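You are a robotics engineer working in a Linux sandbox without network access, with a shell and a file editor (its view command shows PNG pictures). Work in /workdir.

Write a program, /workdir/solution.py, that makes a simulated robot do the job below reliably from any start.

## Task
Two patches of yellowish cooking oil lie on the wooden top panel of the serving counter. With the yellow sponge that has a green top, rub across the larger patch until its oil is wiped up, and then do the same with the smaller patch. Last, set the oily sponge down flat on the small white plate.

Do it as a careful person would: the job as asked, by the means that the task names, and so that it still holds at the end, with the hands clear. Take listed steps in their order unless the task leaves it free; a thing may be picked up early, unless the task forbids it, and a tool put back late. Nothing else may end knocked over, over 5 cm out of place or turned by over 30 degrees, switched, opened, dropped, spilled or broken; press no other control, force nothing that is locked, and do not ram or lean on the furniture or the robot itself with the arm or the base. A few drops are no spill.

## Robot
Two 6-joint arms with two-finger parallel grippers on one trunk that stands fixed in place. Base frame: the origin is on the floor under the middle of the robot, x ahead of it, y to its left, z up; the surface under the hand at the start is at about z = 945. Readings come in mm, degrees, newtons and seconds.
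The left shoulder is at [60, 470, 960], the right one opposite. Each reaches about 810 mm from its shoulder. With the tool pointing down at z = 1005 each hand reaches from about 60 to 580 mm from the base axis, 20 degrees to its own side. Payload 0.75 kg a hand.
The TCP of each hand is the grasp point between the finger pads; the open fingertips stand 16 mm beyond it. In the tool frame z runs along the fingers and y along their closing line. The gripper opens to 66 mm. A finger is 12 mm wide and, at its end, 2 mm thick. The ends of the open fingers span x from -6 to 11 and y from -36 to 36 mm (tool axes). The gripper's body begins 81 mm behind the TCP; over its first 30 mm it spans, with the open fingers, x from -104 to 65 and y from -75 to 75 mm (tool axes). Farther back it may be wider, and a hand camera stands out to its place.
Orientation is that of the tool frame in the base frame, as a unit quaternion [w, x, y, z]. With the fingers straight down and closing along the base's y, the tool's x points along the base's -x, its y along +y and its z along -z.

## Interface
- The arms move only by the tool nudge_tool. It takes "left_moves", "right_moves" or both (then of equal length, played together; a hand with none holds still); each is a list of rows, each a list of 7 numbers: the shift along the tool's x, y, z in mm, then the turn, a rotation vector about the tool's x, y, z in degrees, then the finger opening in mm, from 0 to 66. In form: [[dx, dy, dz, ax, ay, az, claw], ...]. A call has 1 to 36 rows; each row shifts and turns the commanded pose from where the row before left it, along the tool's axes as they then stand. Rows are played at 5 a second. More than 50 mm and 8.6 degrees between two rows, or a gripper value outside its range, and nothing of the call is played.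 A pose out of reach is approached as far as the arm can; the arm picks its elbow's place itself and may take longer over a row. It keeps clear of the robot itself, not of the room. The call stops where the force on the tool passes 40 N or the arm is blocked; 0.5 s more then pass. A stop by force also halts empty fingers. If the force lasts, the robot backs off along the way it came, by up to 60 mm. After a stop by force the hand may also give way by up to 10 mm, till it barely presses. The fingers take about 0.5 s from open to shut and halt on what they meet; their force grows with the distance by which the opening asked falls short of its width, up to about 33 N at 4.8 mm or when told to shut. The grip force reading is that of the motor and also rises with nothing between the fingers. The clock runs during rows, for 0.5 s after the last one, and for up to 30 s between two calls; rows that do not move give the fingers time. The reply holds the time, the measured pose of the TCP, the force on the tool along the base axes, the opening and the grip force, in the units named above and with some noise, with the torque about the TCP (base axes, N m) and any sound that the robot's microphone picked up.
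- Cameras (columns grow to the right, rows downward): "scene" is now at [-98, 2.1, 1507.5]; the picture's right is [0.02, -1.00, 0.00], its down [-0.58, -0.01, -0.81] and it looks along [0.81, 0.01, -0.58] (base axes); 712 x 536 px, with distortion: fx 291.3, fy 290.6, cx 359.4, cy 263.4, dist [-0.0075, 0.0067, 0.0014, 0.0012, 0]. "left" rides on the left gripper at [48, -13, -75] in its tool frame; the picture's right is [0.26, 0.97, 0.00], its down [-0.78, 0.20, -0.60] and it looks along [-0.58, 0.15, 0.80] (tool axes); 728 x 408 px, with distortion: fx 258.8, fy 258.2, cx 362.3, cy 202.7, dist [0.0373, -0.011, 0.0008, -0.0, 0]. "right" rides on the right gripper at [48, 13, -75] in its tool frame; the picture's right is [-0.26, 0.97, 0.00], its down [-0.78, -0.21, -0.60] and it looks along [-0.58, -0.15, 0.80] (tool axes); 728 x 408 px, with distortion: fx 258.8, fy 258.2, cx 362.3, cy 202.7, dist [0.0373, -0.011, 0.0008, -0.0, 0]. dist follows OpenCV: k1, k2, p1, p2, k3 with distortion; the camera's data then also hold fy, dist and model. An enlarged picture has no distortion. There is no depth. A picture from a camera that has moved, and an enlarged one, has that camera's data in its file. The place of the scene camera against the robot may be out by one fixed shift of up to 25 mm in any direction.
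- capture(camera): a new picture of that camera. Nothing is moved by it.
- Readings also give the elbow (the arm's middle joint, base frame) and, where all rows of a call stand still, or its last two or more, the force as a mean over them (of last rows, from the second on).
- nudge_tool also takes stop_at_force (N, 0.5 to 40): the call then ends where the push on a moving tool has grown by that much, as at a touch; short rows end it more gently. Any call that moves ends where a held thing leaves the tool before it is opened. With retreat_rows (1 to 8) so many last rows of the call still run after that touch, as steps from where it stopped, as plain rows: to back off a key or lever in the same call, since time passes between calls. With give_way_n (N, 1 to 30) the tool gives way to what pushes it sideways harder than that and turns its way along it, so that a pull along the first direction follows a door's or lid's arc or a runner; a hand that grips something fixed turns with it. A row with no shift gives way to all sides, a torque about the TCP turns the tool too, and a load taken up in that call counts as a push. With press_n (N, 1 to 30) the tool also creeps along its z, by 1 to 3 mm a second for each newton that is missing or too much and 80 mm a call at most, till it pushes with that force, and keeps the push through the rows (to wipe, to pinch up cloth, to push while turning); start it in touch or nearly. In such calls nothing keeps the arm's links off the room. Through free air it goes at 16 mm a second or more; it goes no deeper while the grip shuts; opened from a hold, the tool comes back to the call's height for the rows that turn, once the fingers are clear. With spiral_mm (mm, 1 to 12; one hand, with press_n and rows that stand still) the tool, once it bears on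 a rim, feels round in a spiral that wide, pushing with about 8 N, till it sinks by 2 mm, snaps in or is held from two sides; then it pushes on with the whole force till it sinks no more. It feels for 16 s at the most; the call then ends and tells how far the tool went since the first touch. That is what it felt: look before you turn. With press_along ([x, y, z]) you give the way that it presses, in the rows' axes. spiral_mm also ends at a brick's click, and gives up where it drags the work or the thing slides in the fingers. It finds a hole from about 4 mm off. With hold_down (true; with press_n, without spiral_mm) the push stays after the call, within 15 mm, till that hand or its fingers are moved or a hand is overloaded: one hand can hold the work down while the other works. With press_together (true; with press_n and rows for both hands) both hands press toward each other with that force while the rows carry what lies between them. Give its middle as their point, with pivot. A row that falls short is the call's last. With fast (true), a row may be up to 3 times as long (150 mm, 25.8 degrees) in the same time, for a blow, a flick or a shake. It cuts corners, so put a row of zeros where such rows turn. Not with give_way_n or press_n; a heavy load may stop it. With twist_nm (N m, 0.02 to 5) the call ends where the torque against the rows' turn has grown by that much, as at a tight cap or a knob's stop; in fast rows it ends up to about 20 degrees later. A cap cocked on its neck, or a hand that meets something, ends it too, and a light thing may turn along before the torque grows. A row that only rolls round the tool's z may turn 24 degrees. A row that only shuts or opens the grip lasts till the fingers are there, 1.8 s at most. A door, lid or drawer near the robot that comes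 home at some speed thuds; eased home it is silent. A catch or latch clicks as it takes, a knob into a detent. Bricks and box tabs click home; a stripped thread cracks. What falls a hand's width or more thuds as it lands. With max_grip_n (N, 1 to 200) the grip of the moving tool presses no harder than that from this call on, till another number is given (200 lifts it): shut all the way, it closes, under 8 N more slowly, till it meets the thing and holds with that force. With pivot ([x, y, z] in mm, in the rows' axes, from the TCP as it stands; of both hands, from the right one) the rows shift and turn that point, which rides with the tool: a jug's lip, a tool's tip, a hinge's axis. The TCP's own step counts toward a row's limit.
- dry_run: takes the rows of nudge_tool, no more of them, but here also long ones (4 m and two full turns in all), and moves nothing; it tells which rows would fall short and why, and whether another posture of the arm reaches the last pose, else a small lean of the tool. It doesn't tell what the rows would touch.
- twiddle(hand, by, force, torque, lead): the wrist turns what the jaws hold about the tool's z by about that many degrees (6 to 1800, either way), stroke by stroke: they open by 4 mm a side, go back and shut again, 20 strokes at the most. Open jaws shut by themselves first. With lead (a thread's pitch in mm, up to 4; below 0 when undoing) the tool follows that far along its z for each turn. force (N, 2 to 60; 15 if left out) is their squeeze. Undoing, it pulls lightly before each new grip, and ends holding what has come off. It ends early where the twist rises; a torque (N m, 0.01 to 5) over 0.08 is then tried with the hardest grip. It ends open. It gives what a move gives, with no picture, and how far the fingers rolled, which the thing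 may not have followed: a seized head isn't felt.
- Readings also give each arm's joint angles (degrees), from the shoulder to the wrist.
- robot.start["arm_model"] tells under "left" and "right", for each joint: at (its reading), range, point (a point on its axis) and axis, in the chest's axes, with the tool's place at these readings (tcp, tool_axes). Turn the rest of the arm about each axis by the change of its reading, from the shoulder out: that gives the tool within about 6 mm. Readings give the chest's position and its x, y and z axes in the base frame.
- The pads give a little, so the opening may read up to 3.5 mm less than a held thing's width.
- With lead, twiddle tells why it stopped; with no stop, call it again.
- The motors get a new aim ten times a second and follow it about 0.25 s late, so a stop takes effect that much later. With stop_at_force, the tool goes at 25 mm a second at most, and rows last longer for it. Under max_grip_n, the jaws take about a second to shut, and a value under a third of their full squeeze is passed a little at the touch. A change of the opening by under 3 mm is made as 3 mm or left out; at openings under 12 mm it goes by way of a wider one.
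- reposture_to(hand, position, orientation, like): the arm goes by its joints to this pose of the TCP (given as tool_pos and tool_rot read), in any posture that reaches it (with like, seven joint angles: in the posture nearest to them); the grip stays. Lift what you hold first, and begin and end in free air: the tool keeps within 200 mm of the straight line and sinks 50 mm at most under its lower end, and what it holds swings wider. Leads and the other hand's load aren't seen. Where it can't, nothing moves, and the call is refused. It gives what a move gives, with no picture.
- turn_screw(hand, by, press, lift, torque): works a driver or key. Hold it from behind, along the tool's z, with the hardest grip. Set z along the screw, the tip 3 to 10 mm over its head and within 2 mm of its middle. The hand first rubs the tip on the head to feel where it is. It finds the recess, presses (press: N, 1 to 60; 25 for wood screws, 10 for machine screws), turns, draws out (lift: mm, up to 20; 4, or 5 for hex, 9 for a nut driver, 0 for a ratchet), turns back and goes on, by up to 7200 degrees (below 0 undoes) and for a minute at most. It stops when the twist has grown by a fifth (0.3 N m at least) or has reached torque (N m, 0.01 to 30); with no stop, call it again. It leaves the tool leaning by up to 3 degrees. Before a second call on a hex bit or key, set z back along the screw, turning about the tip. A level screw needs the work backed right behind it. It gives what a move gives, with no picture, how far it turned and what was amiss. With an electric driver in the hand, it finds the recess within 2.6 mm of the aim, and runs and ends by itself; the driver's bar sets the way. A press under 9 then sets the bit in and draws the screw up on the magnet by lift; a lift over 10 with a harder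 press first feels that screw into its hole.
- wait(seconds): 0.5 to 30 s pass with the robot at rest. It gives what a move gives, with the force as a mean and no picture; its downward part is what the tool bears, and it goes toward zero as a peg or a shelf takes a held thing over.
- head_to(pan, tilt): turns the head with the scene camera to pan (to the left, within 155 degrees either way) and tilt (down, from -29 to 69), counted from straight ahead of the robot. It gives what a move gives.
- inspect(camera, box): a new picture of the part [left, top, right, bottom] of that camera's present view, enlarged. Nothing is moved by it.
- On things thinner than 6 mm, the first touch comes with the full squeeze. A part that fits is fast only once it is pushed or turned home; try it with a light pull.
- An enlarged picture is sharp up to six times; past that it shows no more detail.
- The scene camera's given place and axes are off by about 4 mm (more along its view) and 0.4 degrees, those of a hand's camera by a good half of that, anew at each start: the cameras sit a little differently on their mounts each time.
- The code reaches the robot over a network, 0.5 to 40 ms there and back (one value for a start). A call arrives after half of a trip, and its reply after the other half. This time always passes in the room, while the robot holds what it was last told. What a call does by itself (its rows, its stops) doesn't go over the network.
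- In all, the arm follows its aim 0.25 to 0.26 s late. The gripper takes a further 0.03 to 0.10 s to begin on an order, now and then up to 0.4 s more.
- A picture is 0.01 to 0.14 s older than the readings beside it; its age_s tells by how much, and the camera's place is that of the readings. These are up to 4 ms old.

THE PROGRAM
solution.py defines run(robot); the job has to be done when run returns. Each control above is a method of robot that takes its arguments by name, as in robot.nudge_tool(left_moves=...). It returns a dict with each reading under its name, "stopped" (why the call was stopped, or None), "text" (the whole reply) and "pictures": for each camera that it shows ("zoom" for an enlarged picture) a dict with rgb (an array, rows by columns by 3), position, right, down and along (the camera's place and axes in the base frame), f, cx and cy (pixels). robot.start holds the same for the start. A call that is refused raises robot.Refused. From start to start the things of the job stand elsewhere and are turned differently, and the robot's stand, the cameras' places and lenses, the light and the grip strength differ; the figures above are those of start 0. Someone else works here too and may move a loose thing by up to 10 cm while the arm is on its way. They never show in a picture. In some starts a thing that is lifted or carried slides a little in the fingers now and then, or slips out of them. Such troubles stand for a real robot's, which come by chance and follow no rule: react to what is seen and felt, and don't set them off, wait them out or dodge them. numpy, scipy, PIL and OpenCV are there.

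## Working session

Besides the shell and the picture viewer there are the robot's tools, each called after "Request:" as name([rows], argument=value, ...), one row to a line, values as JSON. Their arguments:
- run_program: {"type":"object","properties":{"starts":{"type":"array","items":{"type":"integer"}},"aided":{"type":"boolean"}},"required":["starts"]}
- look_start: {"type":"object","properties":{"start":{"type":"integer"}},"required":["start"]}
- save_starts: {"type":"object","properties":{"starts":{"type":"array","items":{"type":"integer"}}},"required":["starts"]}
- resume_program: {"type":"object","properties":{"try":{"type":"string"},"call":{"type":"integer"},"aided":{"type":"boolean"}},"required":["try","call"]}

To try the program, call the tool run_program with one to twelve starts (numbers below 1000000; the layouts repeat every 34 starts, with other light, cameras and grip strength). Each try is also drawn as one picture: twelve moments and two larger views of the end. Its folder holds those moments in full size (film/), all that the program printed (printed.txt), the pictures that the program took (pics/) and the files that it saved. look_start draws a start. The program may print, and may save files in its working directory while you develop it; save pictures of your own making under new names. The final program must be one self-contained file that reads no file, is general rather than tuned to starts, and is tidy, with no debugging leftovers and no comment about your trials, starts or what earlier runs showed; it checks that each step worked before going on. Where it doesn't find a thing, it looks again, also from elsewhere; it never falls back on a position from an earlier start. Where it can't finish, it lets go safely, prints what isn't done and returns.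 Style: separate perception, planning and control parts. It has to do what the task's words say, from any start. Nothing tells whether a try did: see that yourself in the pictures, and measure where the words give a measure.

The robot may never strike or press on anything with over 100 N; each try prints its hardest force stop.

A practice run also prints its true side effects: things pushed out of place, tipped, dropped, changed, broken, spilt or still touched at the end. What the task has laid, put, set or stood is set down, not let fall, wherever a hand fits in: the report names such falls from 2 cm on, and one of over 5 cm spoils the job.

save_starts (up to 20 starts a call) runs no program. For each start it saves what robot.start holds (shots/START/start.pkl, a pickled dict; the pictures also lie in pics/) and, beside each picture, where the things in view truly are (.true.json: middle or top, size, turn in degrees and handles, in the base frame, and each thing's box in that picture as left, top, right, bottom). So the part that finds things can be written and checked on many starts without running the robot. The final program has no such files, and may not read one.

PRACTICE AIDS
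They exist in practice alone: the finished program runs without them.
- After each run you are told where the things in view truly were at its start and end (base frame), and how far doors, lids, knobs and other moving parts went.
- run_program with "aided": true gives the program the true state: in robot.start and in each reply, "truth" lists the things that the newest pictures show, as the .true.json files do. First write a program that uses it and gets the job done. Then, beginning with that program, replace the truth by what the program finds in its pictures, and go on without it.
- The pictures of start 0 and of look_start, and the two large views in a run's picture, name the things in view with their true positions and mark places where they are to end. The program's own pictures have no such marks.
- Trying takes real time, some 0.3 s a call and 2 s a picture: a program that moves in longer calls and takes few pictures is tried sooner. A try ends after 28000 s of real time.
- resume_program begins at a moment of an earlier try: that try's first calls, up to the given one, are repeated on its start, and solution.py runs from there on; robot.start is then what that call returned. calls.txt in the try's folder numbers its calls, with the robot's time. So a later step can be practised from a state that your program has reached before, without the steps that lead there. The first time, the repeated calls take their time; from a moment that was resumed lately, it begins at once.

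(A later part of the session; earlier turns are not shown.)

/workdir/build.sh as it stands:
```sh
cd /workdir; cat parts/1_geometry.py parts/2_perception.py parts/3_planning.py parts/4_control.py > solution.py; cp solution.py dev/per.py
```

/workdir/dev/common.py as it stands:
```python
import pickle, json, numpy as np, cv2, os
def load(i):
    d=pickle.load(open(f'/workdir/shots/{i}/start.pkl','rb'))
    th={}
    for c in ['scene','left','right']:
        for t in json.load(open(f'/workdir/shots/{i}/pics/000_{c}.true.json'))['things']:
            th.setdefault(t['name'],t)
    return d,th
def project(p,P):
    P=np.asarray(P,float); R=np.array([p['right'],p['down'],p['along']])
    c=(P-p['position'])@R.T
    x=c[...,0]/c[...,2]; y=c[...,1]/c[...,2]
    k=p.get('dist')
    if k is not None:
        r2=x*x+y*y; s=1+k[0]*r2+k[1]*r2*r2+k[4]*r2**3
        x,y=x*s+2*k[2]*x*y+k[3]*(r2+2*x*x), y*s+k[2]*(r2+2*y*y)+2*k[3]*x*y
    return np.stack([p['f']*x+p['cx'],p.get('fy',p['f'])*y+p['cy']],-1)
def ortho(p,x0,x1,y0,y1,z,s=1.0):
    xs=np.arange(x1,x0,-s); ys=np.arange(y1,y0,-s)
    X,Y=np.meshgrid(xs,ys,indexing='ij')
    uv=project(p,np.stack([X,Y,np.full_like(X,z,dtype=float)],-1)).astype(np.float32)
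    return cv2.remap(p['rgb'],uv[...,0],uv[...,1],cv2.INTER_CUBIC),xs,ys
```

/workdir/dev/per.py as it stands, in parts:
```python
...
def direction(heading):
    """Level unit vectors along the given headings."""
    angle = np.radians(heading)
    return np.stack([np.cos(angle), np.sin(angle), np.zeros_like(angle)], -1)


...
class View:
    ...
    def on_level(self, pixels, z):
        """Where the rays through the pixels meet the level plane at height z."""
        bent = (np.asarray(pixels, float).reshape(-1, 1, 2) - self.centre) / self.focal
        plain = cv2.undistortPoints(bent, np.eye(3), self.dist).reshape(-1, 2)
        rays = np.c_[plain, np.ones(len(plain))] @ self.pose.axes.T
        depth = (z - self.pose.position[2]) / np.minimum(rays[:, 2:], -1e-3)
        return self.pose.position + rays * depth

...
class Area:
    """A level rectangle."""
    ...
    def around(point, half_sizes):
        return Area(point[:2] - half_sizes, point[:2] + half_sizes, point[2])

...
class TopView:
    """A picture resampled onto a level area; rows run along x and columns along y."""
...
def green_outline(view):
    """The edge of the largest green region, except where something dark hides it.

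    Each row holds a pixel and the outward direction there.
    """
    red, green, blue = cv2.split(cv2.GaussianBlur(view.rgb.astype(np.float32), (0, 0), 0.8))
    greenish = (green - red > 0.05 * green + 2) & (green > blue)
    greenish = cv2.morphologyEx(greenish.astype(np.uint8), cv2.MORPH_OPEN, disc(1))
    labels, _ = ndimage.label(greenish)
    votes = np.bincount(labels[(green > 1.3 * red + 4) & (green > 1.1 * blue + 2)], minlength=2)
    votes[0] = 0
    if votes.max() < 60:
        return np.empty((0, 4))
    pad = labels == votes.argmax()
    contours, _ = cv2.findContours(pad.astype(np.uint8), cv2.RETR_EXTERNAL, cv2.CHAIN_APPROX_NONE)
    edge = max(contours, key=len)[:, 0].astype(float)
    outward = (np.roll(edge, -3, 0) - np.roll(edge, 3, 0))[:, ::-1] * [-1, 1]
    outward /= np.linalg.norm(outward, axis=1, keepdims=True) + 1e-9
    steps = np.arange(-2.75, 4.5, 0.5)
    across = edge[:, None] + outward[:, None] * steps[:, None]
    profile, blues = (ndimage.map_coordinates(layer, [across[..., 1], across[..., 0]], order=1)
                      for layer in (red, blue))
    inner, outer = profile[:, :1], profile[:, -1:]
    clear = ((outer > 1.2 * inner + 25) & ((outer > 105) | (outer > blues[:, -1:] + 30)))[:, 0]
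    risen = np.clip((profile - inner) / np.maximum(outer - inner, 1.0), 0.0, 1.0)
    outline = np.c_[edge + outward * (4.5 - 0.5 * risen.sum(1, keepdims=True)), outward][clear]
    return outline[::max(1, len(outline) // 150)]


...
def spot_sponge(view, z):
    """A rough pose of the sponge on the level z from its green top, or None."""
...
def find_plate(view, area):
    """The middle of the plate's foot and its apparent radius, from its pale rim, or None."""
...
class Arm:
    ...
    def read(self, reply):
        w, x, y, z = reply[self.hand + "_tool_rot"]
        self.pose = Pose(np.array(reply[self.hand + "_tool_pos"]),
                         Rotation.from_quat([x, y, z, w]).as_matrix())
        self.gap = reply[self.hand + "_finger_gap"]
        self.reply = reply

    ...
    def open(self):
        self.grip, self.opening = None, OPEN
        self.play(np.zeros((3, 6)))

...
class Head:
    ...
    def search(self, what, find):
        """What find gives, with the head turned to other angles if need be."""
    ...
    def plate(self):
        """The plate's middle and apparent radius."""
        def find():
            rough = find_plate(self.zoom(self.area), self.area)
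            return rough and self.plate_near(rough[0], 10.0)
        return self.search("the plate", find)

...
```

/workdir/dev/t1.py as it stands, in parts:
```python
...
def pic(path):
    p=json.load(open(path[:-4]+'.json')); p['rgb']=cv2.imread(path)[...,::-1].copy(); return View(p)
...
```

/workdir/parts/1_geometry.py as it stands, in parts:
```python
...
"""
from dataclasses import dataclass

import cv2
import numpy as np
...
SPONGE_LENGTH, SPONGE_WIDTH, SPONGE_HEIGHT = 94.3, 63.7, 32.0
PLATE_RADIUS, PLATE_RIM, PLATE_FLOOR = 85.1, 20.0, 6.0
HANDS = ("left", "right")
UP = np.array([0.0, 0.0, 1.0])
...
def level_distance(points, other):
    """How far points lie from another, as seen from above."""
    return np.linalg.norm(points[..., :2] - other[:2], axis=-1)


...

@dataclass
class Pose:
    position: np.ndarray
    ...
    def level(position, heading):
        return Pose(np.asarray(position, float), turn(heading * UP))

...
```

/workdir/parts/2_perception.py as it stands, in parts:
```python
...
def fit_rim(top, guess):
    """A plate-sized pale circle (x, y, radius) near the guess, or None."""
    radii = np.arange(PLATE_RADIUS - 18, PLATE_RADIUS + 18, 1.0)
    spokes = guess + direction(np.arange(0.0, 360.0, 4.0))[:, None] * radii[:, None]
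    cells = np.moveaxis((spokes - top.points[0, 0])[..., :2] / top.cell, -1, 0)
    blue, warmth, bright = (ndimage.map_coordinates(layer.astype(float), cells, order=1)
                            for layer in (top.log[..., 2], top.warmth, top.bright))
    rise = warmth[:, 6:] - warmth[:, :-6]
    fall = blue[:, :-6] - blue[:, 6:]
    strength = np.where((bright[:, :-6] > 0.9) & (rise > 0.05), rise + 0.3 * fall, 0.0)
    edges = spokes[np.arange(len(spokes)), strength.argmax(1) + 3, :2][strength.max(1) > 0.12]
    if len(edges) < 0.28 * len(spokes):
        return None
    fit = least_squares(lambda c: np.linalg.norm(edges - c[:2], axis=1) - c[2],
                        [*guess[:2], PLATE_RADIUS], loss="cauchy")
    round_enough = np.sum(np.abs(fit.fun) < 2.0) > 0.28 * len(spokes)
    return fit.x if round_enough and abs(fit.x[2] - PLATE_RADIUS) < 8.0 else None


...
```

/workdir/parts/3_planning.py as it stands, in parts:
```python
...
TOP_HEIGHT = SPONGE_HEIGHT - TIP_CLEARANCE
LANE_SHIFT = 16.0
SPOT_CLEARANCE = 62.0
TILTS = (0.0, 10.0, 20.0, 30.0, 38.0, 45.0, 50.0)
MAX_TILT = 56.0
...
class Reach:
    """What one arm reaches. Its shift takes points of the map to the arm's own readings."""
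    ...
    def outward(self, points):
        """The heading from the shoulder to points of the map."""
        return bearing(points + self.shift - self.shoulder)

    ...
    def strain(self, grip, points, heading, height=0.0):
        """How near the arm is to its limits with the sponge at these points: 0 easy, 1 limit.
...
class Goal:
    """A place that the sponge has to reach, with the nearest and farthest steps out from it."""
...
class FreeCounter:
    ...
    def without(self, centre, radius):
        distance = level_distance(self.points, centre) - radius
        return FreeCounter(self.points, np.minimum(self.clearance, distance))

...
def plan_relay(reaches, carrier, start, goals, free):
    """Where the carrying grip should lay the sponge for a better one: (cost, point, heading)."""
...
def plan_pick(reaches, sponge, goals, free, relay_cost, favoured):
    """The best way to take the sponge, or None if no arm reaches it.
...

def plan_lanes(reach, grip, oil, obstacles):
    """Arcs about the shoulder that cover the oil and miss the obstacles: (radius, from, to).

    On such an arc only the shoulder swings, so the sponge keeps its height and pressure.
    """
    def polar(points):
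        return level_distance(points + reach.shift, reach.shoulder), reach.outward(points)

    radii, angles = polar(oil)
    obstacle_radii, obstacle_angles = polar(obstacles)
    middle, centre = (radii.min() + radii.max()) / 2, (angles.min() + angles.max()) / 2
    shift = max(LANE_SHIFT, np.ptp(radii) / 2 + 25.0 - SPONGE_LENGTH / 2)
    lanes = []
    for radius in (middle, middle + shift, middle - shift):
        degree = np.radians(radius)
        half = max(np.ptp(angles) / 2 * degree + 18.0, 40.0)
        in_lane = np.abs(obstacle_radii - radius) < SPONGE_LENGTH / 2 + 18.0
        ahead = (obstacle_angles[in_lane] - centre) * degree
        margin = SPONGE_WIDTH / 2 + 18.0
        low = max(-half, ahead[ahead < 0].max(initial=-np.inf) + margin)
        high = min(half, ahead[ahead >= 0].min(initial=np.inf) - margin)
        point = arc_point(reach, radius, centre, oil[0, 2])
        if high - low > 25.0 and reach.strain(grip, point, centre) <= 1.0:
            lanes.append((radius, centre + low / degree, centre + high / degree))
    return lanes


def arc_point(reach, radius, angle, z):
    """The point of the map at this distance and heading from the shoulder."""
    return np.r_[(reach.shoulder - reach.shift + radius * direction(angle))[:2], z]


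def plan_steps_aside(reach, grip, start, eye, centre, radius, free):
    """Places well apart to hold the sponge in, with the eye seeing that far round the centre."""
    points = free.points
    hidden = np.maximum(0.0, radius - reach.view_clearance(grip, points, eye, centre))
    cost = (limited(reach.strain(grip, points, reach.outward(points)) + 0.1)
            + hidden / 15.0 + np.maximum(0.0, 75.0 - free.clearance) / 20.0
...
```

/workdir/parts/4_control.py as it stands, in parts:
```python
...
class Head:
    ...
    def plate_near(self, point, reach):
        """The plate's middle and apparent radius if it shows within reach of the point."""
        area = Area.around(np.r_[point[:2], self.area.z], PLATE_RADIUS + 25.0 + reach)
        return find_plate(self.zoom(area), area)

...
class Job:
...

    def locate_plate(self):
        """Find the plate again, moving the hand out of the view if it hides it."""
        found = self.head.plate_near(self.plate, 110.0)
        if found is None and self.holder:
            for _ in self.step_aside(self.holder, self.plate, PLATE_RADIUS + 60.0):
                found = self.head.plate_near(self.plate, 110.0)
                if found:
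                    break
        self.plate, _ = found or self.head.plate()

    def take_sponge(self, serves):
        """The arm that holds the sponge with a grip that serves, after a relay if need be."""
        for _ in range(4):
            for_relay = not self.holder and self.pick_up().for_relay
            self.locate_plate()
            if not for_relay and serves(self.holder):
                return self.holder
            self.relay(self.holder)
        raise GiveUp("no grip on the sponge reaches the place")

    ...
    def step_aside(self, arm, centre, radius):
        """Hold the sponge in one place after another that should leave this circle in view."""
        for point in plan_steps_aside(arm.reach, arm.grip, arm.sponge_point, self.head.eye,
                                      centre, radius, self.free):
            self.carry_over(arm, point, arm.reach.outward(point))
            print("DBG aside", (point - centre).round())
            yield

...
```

View /workdir/dev/v.png

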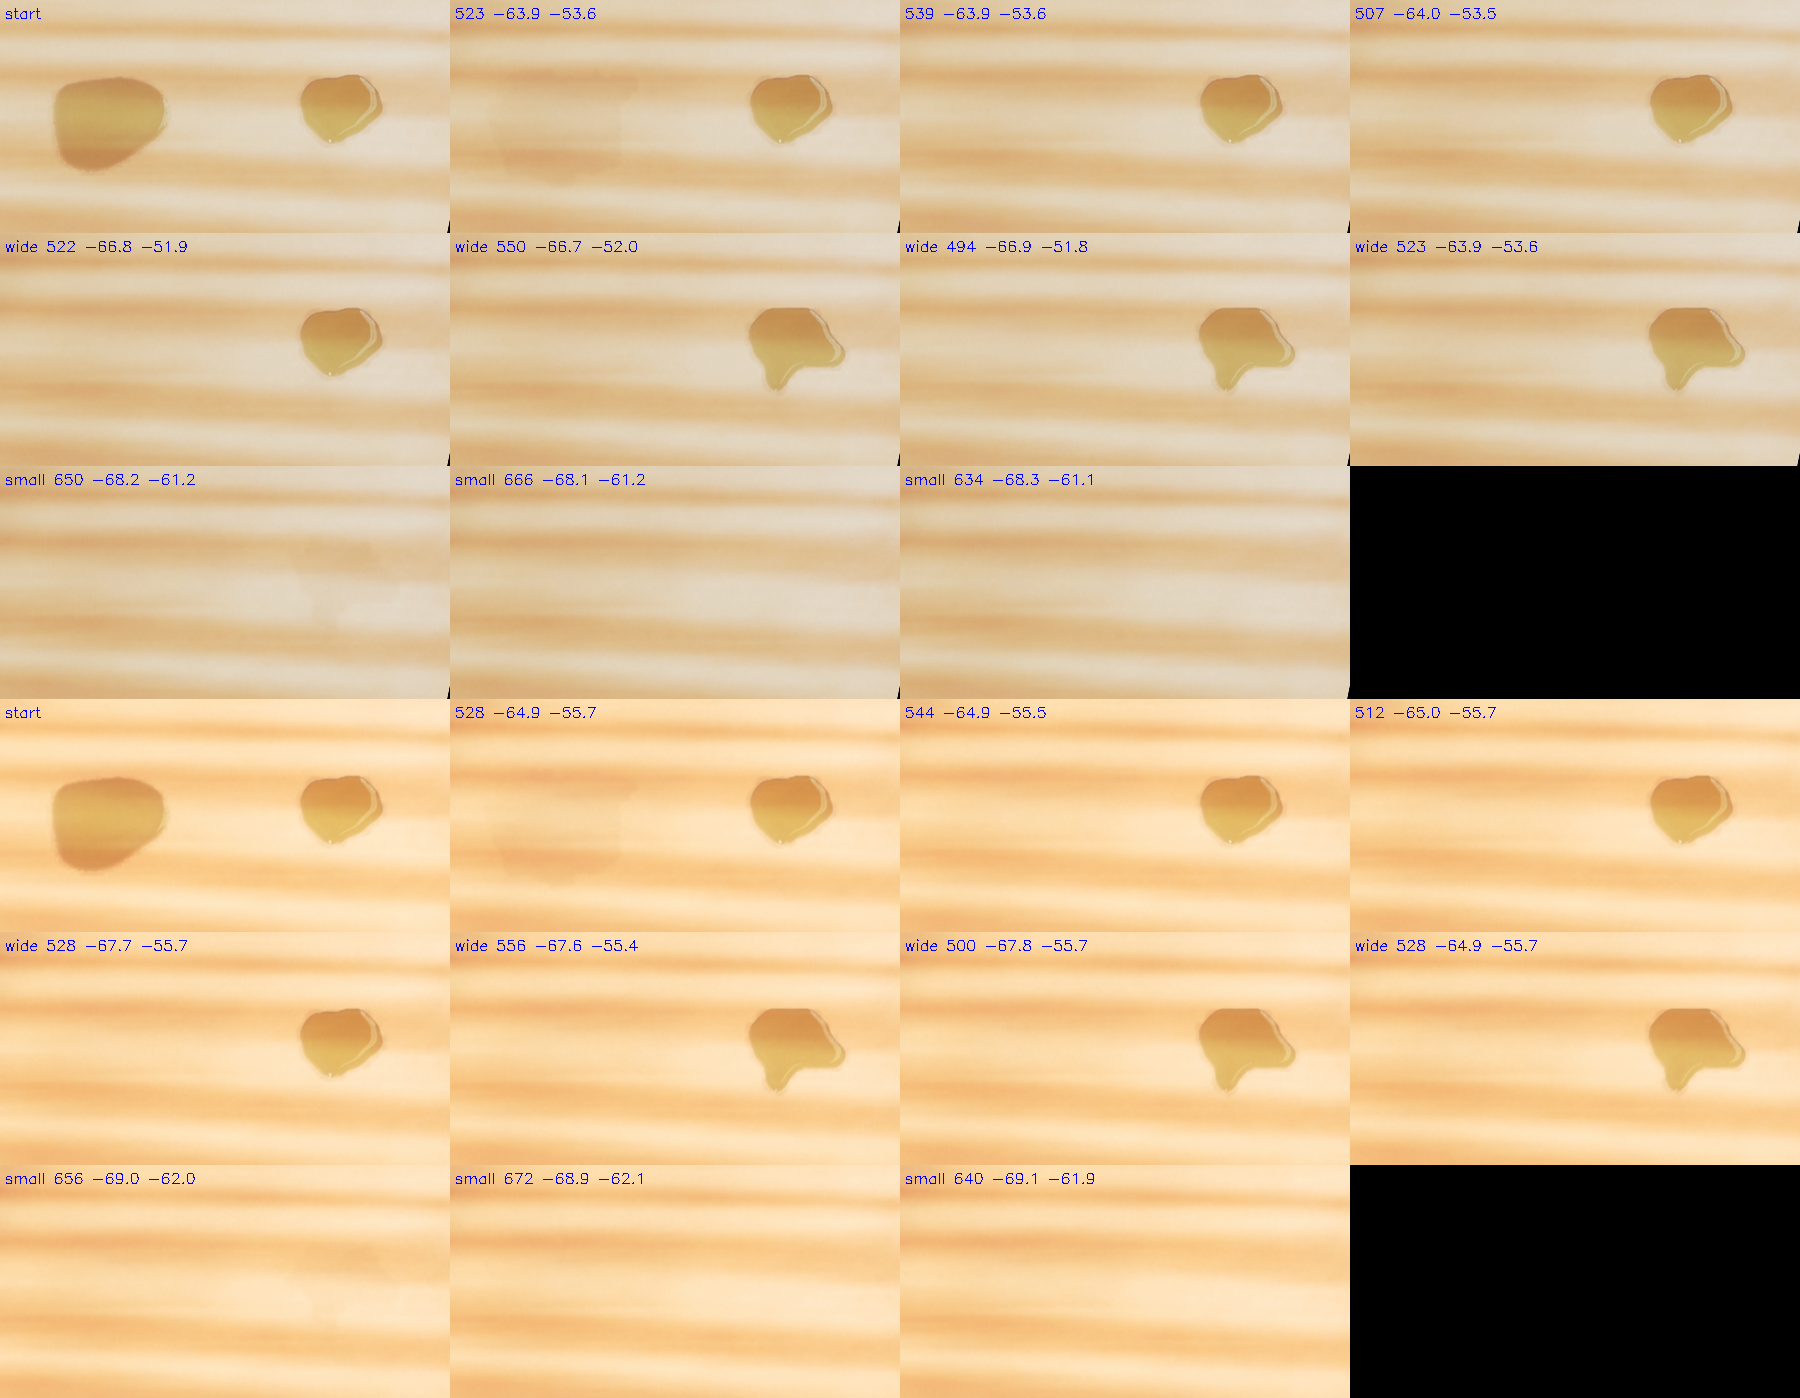

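View /workdir/dev/v2.png

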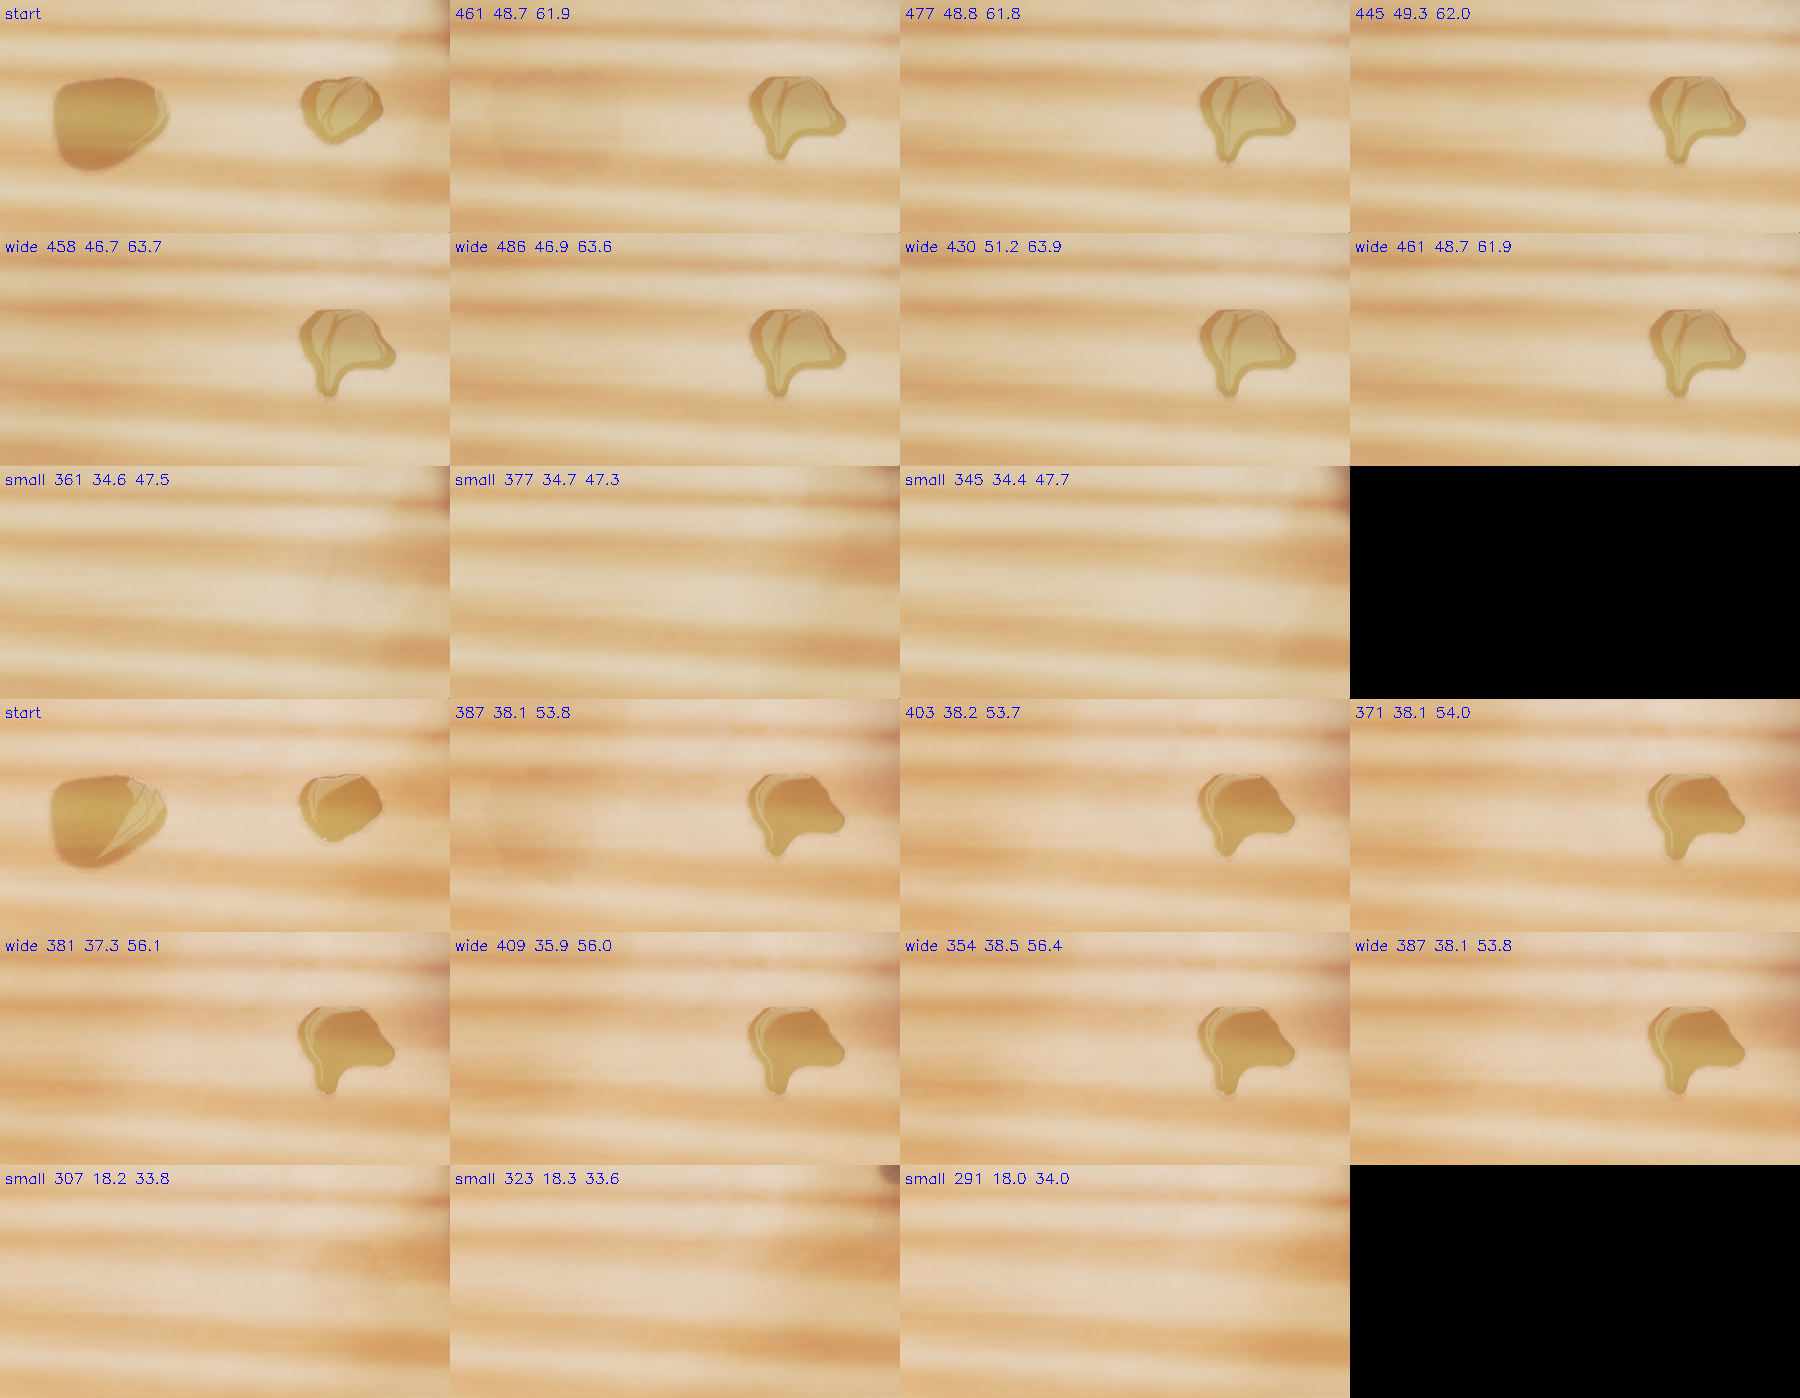

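```bash
cd /workdir/dev; python3 - <<'E'
from t1 import *
for k in (248,252,256):
    v=pic(f'../runs/020_start125/pics/{k}_zoom.png'); o=green_outline(v); print(len(o),spot_sponge(v,945.))
    red, green, blue = cv2.split(cv2.GaussianBlur(v.rgb.astype(np.float32), (0, 0), 0.8))
    g=(green - red > 0.05 * green + 2) & (green > blue); print(g.sum(), np.median(v.rgb[g],0), ((green > 1.3 * red + 4) & (green > 1.1 * blue + 2)).sum())
E
cat > t26.py <<'E'
# colour of the pad in the wide zooms of all runs
import sys
from t1 import *
for d in sorted(sum([glob.glob(f'../runs/{r}_start*') for r in sys.argv[1:]],[]),key=lambda x:int(x.split('start')[-1])):
    zs=sorted(glob.glob(d+'/pics/*_zoom.png')); out=[]
    for f in (zs[0],zs[-2]):
        v=pic(f); red, green, blue = cv2.split(cv2.GaussianBlur(v.rgb.astype(np.float32), (0, 0), 0.8))
        g=(green - red > 0.05 * green + 2) & (green > blue); lab,n=ndimage.label(g); sz=np.sort(np.bincount(lab.ravel())[1:])[::-1]
        out.append(f'{sz[:2]} {np.median(v.rgb[g],0)} votes {((green > 1.3 * red + 4) & (green > 1.1 * blue + 2)).sum()}')
    print(d[-8:],*out)
E
python3 t26.py 019 020
```

```text
0 None
740 [67. 84. 62.] 0
0 None
887 [69. 85. 63.] 1
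0 None
791 [66. 83. 61.] 0
start102 [1853] [59. 96. 64.] votes 1696 [1258] [66. 95. 69.] votes 1046
start103 [1592] [57. 92. 63.] votes 1451 [1318] [60. 87. 66.] votes 1067
start104 [1751] [56. 89. 61.] votes 1597 [1194] [63. 88. 65.] votes 866
start105 [2278] [51. 88. 56.] votes 2117 [1215] [60. 86. 63.] votes 959
start106 [1447] [60. 92. 65.] votes 1297 [1160    1] [65. 89. 69.] votes 696
start107 [1455] [ 72. 108.  74.] votes 1285 [1115] [ 74. 103.  76.] votes 842
start108 [2173] [ 62. 101.  66.] votes 2007 [1080] [72. 99. 74.] votes 667
start109 [1302] [58. 87. 59.] votes 1154 [1047] [59. 82. 59.] votes 635
start110 [1678] [58. 94. 64.] votes 1518 [1046] [69. 95. 73.] votes 550
start111 [1607] [49. 79. 52.] votes 1474 [1085] [58. 79. 59.] votes 503
start112 [1657] [47. 75. 49.] votes 1493 [1099] [56. 75. 55.] votes 225
start113 [1724] [ 68. 110.  76.] votes 1544 [907] [ 82. 110.  85.] votes 400
start114 [2088] [ 90. 129.  82.] votes 1740 [928] [ 86. 112.  79.] votes 66
start115 [1779] [56. 93. 61.] votes 1628 [1081] [63. 89. 66.] votes 818
start116 [1808] [59. 91. 58.] votes 1639 [1193] [64. 88. 60.] votes 622
start117 [1332] [ 74. 109.  78.] votes 1159 [943] [ 77. 103.  79.] votes 357
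start118 [1662] [60. 96. 67.] votes 1515 [1070] [70. 97. 73.] votes 676
start119 [2167] [56. 89. 56.] votes 1976 [1334] [62. 88. 60.] votes 993
start120 [1446] [56. 87. 58.] votes 1285 [1202] [60. 83. 60.] votes 736
start121 [2393    4] [45. 84. 60.] votes 2215 [1404    2] [52. 82. 66.] votes 1212
start122 [2003] [60. 97. 64.] votes 1841 [1157] [68. 93. 69.] votes 645
start123 [2224] [53. 86. 55.] votes 2040 [1209] [60. 84. 60.] votes 842
start124 [2286] [59. 99. 66.] votes 2119 [1282] [ 68. 100.  75.] votes 1084
start125 [995] [64. 88. 59.] votes 622 [563] [66. 83. 61.] votes 0
```

```bash
cd /workdir; python3 - <<'E'
p='parts/2_perception.py'; s=open(p).read()
s=s.replace("votes = np.bincount(labels[(green > 1.3 * red + 4) & (green > 1.1 * blue + 2)], minlength=2)","votes = np.bincount(labels[green ** 2 > 1.35 * (red + 3) * (blue + 3)], minlength=2)")
open(p,'w').write(s)
E
cp dev/per.py dev/per_old.py; sh build.sh; cd dev; cat > t27.py <<'E'
import sys,per_old
from t1 import *
from multiprocessing import Pool
def f(p):
    v=pic(p); a=green_outline(v); b=per_old.green_outline(v)
    return p,len(a),len(b),(len(a)==len(b) and np.allclose(a,b))
fs=[p for r in sys.argv[1:] for p in glob.glob(f'../runs/{r}_start*/pics/*.png')]
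R=Pool(8).map(f,fs); print(len(R)); 
for r in R:
    if not r[3]: print(r)
E
nproc; python3 t27.py 019 020 | head -60
cat > t28.py <<'E'
# features of rim fits: true and false
import sys,re,per
from t1 import *
from multiprocessing import Pool
def feats(top,c):
    ang=np.arange(0,360,4.); out=[]
    def samp(r,layer):
        p=np.r_[c[:2],0]+direction(ang)*r; cells=((p-top.points[0,0])[:,:2]/top.cell).T
        return ndimage.map_coordinates(layer.astype(float),cells,order=1)
    ok=(samp(c[2]-6,top.bright)>.9)&(samp(c[2]-6,top.green)<.1)
    wi=samp(c[2]-6,top.warmth); wood=np.median(top.warmth[top.bright]); pale=np.percentile(top.warmth[top.bright],3)
    return ok.mean(),np.percentile(wi[ok],[25,50,75]),wood,pale
def job(d):
    t=open(d+'/printed.txt').read(); m=re.search(r'DBG plan .*\[([^\]]*)\]\n',t); plate=np.array(list(map(float,m[1].split()))); out=[]
    for f in sorted(glob.glob(d+'/pics/*_zoom.png')):
        v=pic(f); c=v.on_level(v.size/2,plate[2])[0]; w=np.linalg.norm(v.on_level([0,v.size[1]/2],plate[2])-v.on_level([v.size[0],v.size[1]/2],plate[2]))
        if not 480<w<900: continue
        for off in ([0,0,0],[-150,0,0],[-50,230,0],[-50,-230,0]):
            A=Area.around(plate+off,220. if not any(off) else 130.)
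            try: r=find_plate(v,A)
            except Exception as e: print(f,e); continue
            if r is None: out.append((f,any(off),None)); continue
            top=TopView(v,Area(A.low,A.high,A.z+20),2.)
            out.append((f,any(off),np.linalg.norm(r[0]-plate),feats(top,np.r_[r[0][:2],r[1]])))
    return out
np.set_printoptions(precision=2,suppress=True)
R=sum(Pool(8).map(job,sum([glob.glob(f'../runs/{r}_start*') for r in sys.argv[1:]],[])),[])
T=[r for r in R if r[2] is not None and r[2]<15 and not r[1]]; F=[r for r in R if r[2] is not None and r[2]>=15]
print(len(R),len(T),len(F),'none',sum(r[2] is None and not r[1] for r in R))
for r in F: print('F',r[0][8:],round(r[2]),r[3])
q=np.array([[r[2],r[3][0],*r[3][1],r[3][2],r[3][3]] for r in T]); print(np.percentile(q,[0,2,10,50,90,98,100],axis=0))
E
python3 t28.py 019 020
```

```text
2
1266
('../runs/019_start104/pics/000_right.png', 20, 0, False)
('../runs/019_start107/pics/084_zoom.png', 35, 0, False)
('../runs/019_start111/pics/160_zoom.png', 137, 118, False)
('../runs/019_start111/pics/131_zoom.png', 132, 136, False)
('../runs/019_start111/pics/137_zoom.png', 115, 107, False)
('../runs/019_start110/pics/126_zoom.png', 131, 120, False)
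('../runs/019_start110/pics/084_zoom.png', 155, 89, False)
('../runs/019_start110/pics/125_zoom.png', 140, 86, False)
('../runs/019_start108/pics/000_right.png', 16, 0, False)
('../runs/020_start125/pics/252_zoom.png', 102, 0, False)
('../runs/020_start125/pics/264_zoom.png', 92, 0, False)
('../runs/020_start125/pics/248_zoom.png', 91, 0, False)
('../runs/020_start125/pics/259_scene.png', 55, 0, False)
('../runs/020_start125/pics/256_zoom.png', 98, 0, False)
('../runs/020_start125/pics/255_scene.png', 62, 0, False)
('../runs/020_start125/pics/251_scene.png', 62, 0, False)
('../runs/020_start125/pics/053_zoom.png', 94, 0, False)
('../runs/020_start125/pics/263_scene.png', 57, 0, False)
('../runs/020_start125/pics/260_zoom.png', 79, 0, False)
('../runs/020_start125/pics/019_zoom.png', 0, 61, False)
('../runs/020_start114/pics/166_zoom.png', 119, 0, False)
('../runs/020_start114/pics/161_scene.png', 101, 0, False)
('../runs/020_start114/pics/165_scene.png', 83, 0, False)
('../runs/020_start114/pics/158_zoom.png', 112, 0, False)
('../runs/020_start114/pics/162_zoom.png', 136, 0, False)
('../runs/020_start120/pics/152_zoom.png', 104, 99, False)
('../runs/020_start123/pics/136_zoom.png', 121, 68, False)
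('../runs/020_start122/pics/148_zoom.png', 110, 94, False)
('../runs/020_start122/pics/161_zoom.png', 108, 93, False)
828 198 1 none 9
F 019_start107/pics/131_zoom.png 149 (np.float64(0.6333333333333333), array([0.22, 0.28, 0.43]), np.float32(0.43274832), np.float32(0.19527379))
[[ 0.01  0.22 -0.1  -0.1  -0.1   0.07 -0.11]
 [ 0.02  0.35 -0.1  -0.09 -0.09  0.13 -0.1 ]
 [ 0.05  0.52 -0.02 -0.01 -0.    0.23 -0.01]
 [ 0.32  0.87  0.01  0.02  0.04  0.31  0.03]
 [ 1.05  1.    0.06  0.07  0.1   0.43  0.09]
 [ 1.9   1.    0.08  0.1   0.14  0.49  0.13]
 [ 5.6   1.    0.09  0.12  1.    0.51  0.17]]
```

```bash
cd /workdir/dev; cat t5.py
```

```text
from t1 import *
import pickle
lay=pickle.load(open('layouts.pkl','rb'))
np.set_printoptions(precision=0,suppress=True,linewidth=200)
eye=np.array([-110,0,1485.])
for i in range(34):
    d,th=load(i); L=lay[i]; z=np.array([1,1,0]); Z=945*UP
    reaches={h:Reach(d['arm_model'][h],np.array(d['chest position'])) for h in HANDS}
    big,small,pl=(L[k]*z+Z for k in('big','small','plate'))
    X,Y=np.meshgrid(np.arange(180,860,8.),np.arange(-520,420,8.),indexing='ij'); P=np.c_[X.ravel(),Y.ravel(),np.full(X.size,945.)]
    f0=FreeCounter(P,P[:,0]-(big[0]-105)).without(np.array(th['nail brush']['centre']),50); free=f0.without(pl,85).without(big,45).without(small,35)
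    goals=[Goal(big,(-16,16)),Goal(small,(-16,16)),Goal(pl+6*UP,(-30,))]
    t=time.time(); sp=Pose.level(L['sponge']*z+Z,L['yaw']); k=plan_pick(reaches,sp,goals,free,.9,None); g,h=k.grip,k.heading; t=time.time()-t
    txt=f'{i} {g.hand} {g.tilt:.0f} h{h:.0f} s{reaches[g.hand].pick_strain(g,sp.position,h):.2f}'
    if k.for_relay:
        c,p,hh=plan_relay(reaches,g,sp.position,goals,free); sp=Pose.level(p,hh); k=plan_pick(reaches,sp,goals,free,1.9,None); g,h=k.grip,k.heading
        txt+=f' -> {p[:2]} {hh:.0f} {g.hand} {g.tilt:.0f} h{h:.0f} s{reaches[g.hand].pick_strain(g,sp.position,h):.2f} {k.for_relay}'
    r=reaches[g.hand]; out=[]
    for c,rad in((big,105),(small,95),(pl,145)):
        a=plan_step_aside(r,g,c if rad<140 else small,eye,c,rad,f0); out.append((*(a-c)[:2].round().astype(int).tolist(),int(r.view_clearance(g,a[None],eye,c)[0])))
    print(txt,['%.2f'%r.goal_strain(g,x) for x in goals],out,(lambda a:a and (round(float(np.linalg.norm((a[0]-pl)[:2]))),float(a[1])))(plan_plate_aim(r,g,pl)),'%.1fs'%t)
```

```bash
cd /workdir; python3 - <<'E'
p='parts/3_planning.py'; s=open(p).read()
a=s.index('def plan_lanes'); b=s.index('def arc_point')
s=s[:a]+'''def plan_lanes(reach, grip, oil, obstacles):
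    """Arcs about the shoulder that cover the oil and miss the obstacles: (radius, from, to).

    On such an arc only the shoulder swings, so the sponge keeps its height and pressure.
    """
    def polar(points):
        return level_distance(points + reach.shift, reach.shoulder), reach.outward(points)

    radii, angles = polar(oil)
    obstacle_radii, obstacle_angles = polar(obstacles)
    middle, centre = (radii.min() + radii.max()) / 2, (angles.min() + angles.max()) / 2
    shift = max(LANE_SHIFT, np.ptp(radii) / 2 + 25.0 - SPONGE_LENGTH / 2)

    def lanes_about(middle):
        for radius in (middle, middle + shift, middle - shift):
            degree = np.radians(radius)
            half = max(np.ptp(angles) / 2 * degree + 18.0, 40.0)
            in_lane = np.abs(obstacle_radii - radius) < SPONGE_LENGTH / 2 + OBSTACLE_MARGIN
            ahead = (obstacle_angles[in_lane] - centre) * degree
            margin = SPONGE_WIDTH / 2 + OBSTACLE_MARGIN
            low = max(-half, ahead[ahead < 0].max(initial=-np.inf) + margin)
            high = min(half, ahead[ahead >= 0].min(initial=np.inf) - margin)
            point = arc_point(reach, radius, centre, oil[0, 2])
            if high - low > 25.0 and reach.strain(grip, point, centre) <= 1.0:
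                yield radius, centre + low / degree, centre + high / degree

    def coverage(lanes):
        passes = sum((np.abs(radii - radius) < SPONGE_LENGTH / 2 - 12.0)
                     & (np.abs(angles - np.clip(angles, low, high)) * np.radians(radius) < 8.0)
                     for radius, low, high in lanes)
        return np.sum(np.sqrt(np.minimum(passes, 2)))

    return max((list(lanes_about(middle + offset)) for offset in (0.0, -10.0, 10.0, -20.0, 20.0)),
               key=coverage)


'''+s[b:]
s=s.replace("LANE_SHIFT = 16.0\n","LANE_SHIFT = 16.0\nOBSTACLE_MARGIN = 18.0\n")
open(p,'w').write(s)

p='parts/4_control.py'; s=open(p).read()
a=s.index('    def locate_plate'); b=s.index('    def take_sponge')
s=s[:a]+'''    def locate_plate(self):
        """Find the plate again. While the hand may hide it, a new place has to show twice."""
        sightings = [self.plate]
        steps = self.step_aside(self.holder, self.plate, PLATE_RADIUS + 60.0) if self.holder else ()
        for _ in chain([None], steps):
            found = self.head.plate_near(self.plate, 110.0)
            if found and level_distance(np.array(sightings), found[0]).min() < 10.0:
                break
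            print("DBG plate doubt", found)
            sightings += [found[0]] if found else []
        else:
            found = self.head.plate()
        self.plate = found[0]

'''+s[b:]
open(p,'w').write(s)
p='parts/1_geometry.py'; s=open(p).read()
s=s.replace("from dataclasses import dataclass\n","from dataclasses import dataclass\nfrom itertools import chain\n")
open(p,'w').write(s)

p='parts/2_perception.py'; s=open(p).read()
a=s.index("    edges = spokes[np.arange"); b=s.index("@dataclass\nclass Patch")
s=s[:a]+'''    spoke = np.flatnonzero(strength.max(1) > 0.12)
    if len(spoke) < 0.28 * len(spokes):
        return None
    step = strength[spoke].argmax(1)
    edges = spokes[spoke, step + 3, :2]
    fit = least_squares(lambda c: np.linalg.norm(edges - c[:2], axis=1) - c[2],
                        [*guess[:2], PLATE_RADIUS], loss="cauchy")
    on_rim = np.abs(fit.fun) < 2.0
    white = on_rim & (warmth[spoke, step] < 0.2)
    enough = white.sum() > 0.28 * len(spokes) or on_rim.sum() > 0.6 * len(spokes)
    return fit.x if enough and abs(fit.x[2] - PLATE_RADIUS) < 8.0 else None


'''+s[b:]
open(p,'w').write(s)
E
sh build.sh; cd dev; python3 t28.py 019 020; cat > t29.py <<'E'
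from t1 import *
import pickle,per_old
lay=pickle.load(open('layouts.pkl','rb'))
for i in range(34):
    d,th=load(i); L=lay[i]; z=np.array([1,1,0]); Z=945*UP
    reaches={h:Reach(d['arm_model'][h],np.array(d['chest position'])) for h in HANDS}
    big,small,pl=(L[k]*z+Z for k in('big','small','plate'))
    X,Y=np.meshgrid(np.arange(180,860,8.),np.arange(-520,420,8.),indexing='ij'); P=np.c_[X.ravel(),Y.ravel(),np.full(X.size,945.)]
    f0=FreeCounter(P,P[:,0]-(big[0]-105)).without(np.array(th['nail brush']['centre']),50); free=f0.without(pl,85).without(big,45).without(small,35)
    goals=[Goal(big,(-16,16)),Goal(small,(-16,16)),Goal(pl+6*UP,(-30,))]
    sp=Pose.level(L['sponge']*z+Z,L['yaw']); k=plan_pick(reaches,sp,goals,free,.9,None); g=k.grip
    if k.for_relay:
        c,p,hh=plan_relay(reaches,g,sp.position,goals,free); g=plan_pick(reaches,Pose.level(p,hh),goals,free,1.9,None).grip
    r=reaches[g.hand]
    G=np.array([[x,y,0] for x in range(-40,41,2) for y in range(-40,41,2)],float)
    B=big+G[(G[:,0]/29)**4+(G[:,1]/35)**4<1]; S=small+G[(G[:,0]/22)**2+(G[:,1]/26)**2<1]
    rim=pl+85*direction(np.arange(0,360,5.)); out=[]
    for oil,obs in((B,np.vstack([rim,S])),(S,rim)):
        rad=level_distance(oil,r.shoulder); ang=r.outward(oil)
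        for f in (per_old.plan_lanes,plan_lanes):
            ls=f(r,g,oil,obs); n=sum((np.abs(rad-R)<35)&(np.abs(ang-np.clip(ang,a,b))*np.radians(R)<8) for R,a,b in ls)
            out.append('%d:%+.0f %.0f%%/%.0f%%'%(len(ls),ls[0][0]-(rad.min()+rad.max())/2,100*np.mean(n>0),100*np.mean(n>1)))
    print(i,g.hand,g.tilt,' | '.join(out))
E
python3 t29.py
```

```text
828 198 0 none 9
[[ 0.01  0.22 -0.1  -0.1  -0.1   0.07 -0.11]
 [ 0.02  0.35 -0.1  -0.09 -0.09  0.13 -0.1 ]
 [ 0.05  0.52 -0.02 -0.01 -0.    0.23 -0.01]
 [ 0.32  0.87  0.01  0.02  0.04  0.31  0.03]
 [ 1.05  1.    0.06  0.07  0.1   0.43  0.09]
 [ 1.9   1.    0.08  0.1   0.14  0.49  0.13]
 [ 5.6   1.    0.09  0.12  1.    0.51  0.17]]
0 left 45.0 3:+0 100%/98% | 3:+0 100%/98% | 3:+0 100%/100% | 3:+0 100%/100%
1 right 10.0 3:+0 100%/98% | 3:+0 100%/98% | 3:+0 100%/100% | 3:+0 100%/100%
2 left 50.0 3:+0 100%/98% | 3:+0 100%/98% | 3:+0 100%/100% | 3:+0 100%/100%
3 right 30.0 3:+0 100%/98% | 3:+0 100%/98% | 3:+0 100%/100% | 3:+0 100%/100%
4 right 10.0 3:+0 100%/98% | 3:+0 100%/98% | 3:+0 100%/100% | 3:+0 100%/100%
5 left 38.0 3:+0 100%/98% | 3:+0 100%/98% | 3:+0 100%/100% | 3:+0 100%/100%
6 right 38.0 3:+0 100%/98% | 3:+0 100%/98% | 3:+0 100%/100% | 3:+0 100%/100%
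7 right 45.0 3:+0 100%/98% | 3:+0 100%/98% | 3:+0 100%/100% | 3:+0 100%/100%
8 right 20.0 3:+0 100%/98% | 3:+0 100%/98% | 3:+0 100%/100% | 3:+0 100%/100%
9 right 20.0 3:+0 100%/98% | 3:+0 100%/98% | 3:+0 100%/100% | 3:+0 100%/100%
10 right 20.0 3:+0 100%/98% | 3:+0 100%/98% | 3:+0 100%/100% | 3:+0 100%/100%
11 right 38.0 3:+0 100%/98% | 3:+0 100%/98% | 3:+0 100%/100% | 3:+0 100%/100%
12 left 30.0 3:+0 100%/98% | 3:+0 100%/98% | 3:+0 100%/100% | 3:+0 100%/100%
13 right 30.0 3:+0 100%/99% | 3:+0 100%/99% | 3:+0 100%/100% | 3:+0 100%/100%
14 right 38.0 3:+0 100%/98% | 3:+0 100%/98% | 3:+0 100%/100% | 3:+0 100%/100%
15 left 45.0 3:+0 100%/98% | 3:+0 100%/98% | 3:+0 100%/100% | 3:+0 100%/100%
16 right 45.0 3:+0 100%/98% | 3:+0 100%/98% | 3:+0 100%/100% | 3:+0 100%/100%
17 left 38.0 3:+0 100%/98% | 3:+0 100%/98% | 3:+0 100%/100% | 3:+0 100%/100%
18 right 30.0 3:+0 100%/94% | 3:+0 100%/94% | 3:+0 100%/100% | 3:+0 100%/100%
19 right 38.0 3:+0 100%/98% | 3:+0 100%/98% | 3:+0 100%/100% | 3:+0 100%/100%
20 right 30.0 3:+0 100%/98% | 3:+0 100%/98% | 3:+0 100%/100% | 3:+0 100%/100%
21 left 38.0 3:+0 100%/98% | 3:+0 100%/98% | 3:+0 100%/100% | 3:+0 100%/100%
22 left 38.0 3:+0 100%/98% | 3:+0 100%/98% | 3:+0 100%/100% | 3:+0 100%/100%
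23 right 45.0 3:+0 100%/98% | 3:+0 100%/98% | 3:+0 100%/100% | 3:+0 100%/100%
24 left 38.0 3:+0 100%/98% | 3:+0 100%/98% | 3:+0 100%/100% | 3:+0 100%/100%
25 right 30.0 3:+0 100%/98% | 3:+0 100%/98% | 3:+0 100%/100% | 3:+0 100%/100%
26 left 45.0 3:+0 100%/98% | 3:+0 100%/98% | 3:+0 100%/100% | 3:+0 100%/100%
27 right 30.0 3:+0 100%/98% | 3:+0 100%/98% | 3:+0 100%/100% | 3:+0 100%/100%
28 left 38.0 3:+0 100%/98% | 3:+0 100%/98% | 3:+0 100%/100% | 3:+0 100%/100%
29 right 38.0 3:+0 100%/98% | 3:+0 100%/98% | 3:+0 100%/100% | 3:+0 100%/100%
30 right 20.0 3:+0 100%/98% | 3:+0 100%/98% | 3:+0 100%/100% | 3:+0 100%/100%
31 left 38.0 3:+0 100%/98% | 3:+0 100%/98% | 3:+0 100%/100% | 3:+0 100%/100%
32 left 45.0 3:+0 100%/98% | 3:+0 100%/98% | 3:+0 100%/100% | 3:+0 100%/100%
33 right 30.0 3:+0 100%/98% | 3:+0 100%/98% | 3:+0 100%/100% | 3:+0 100%/100%
```

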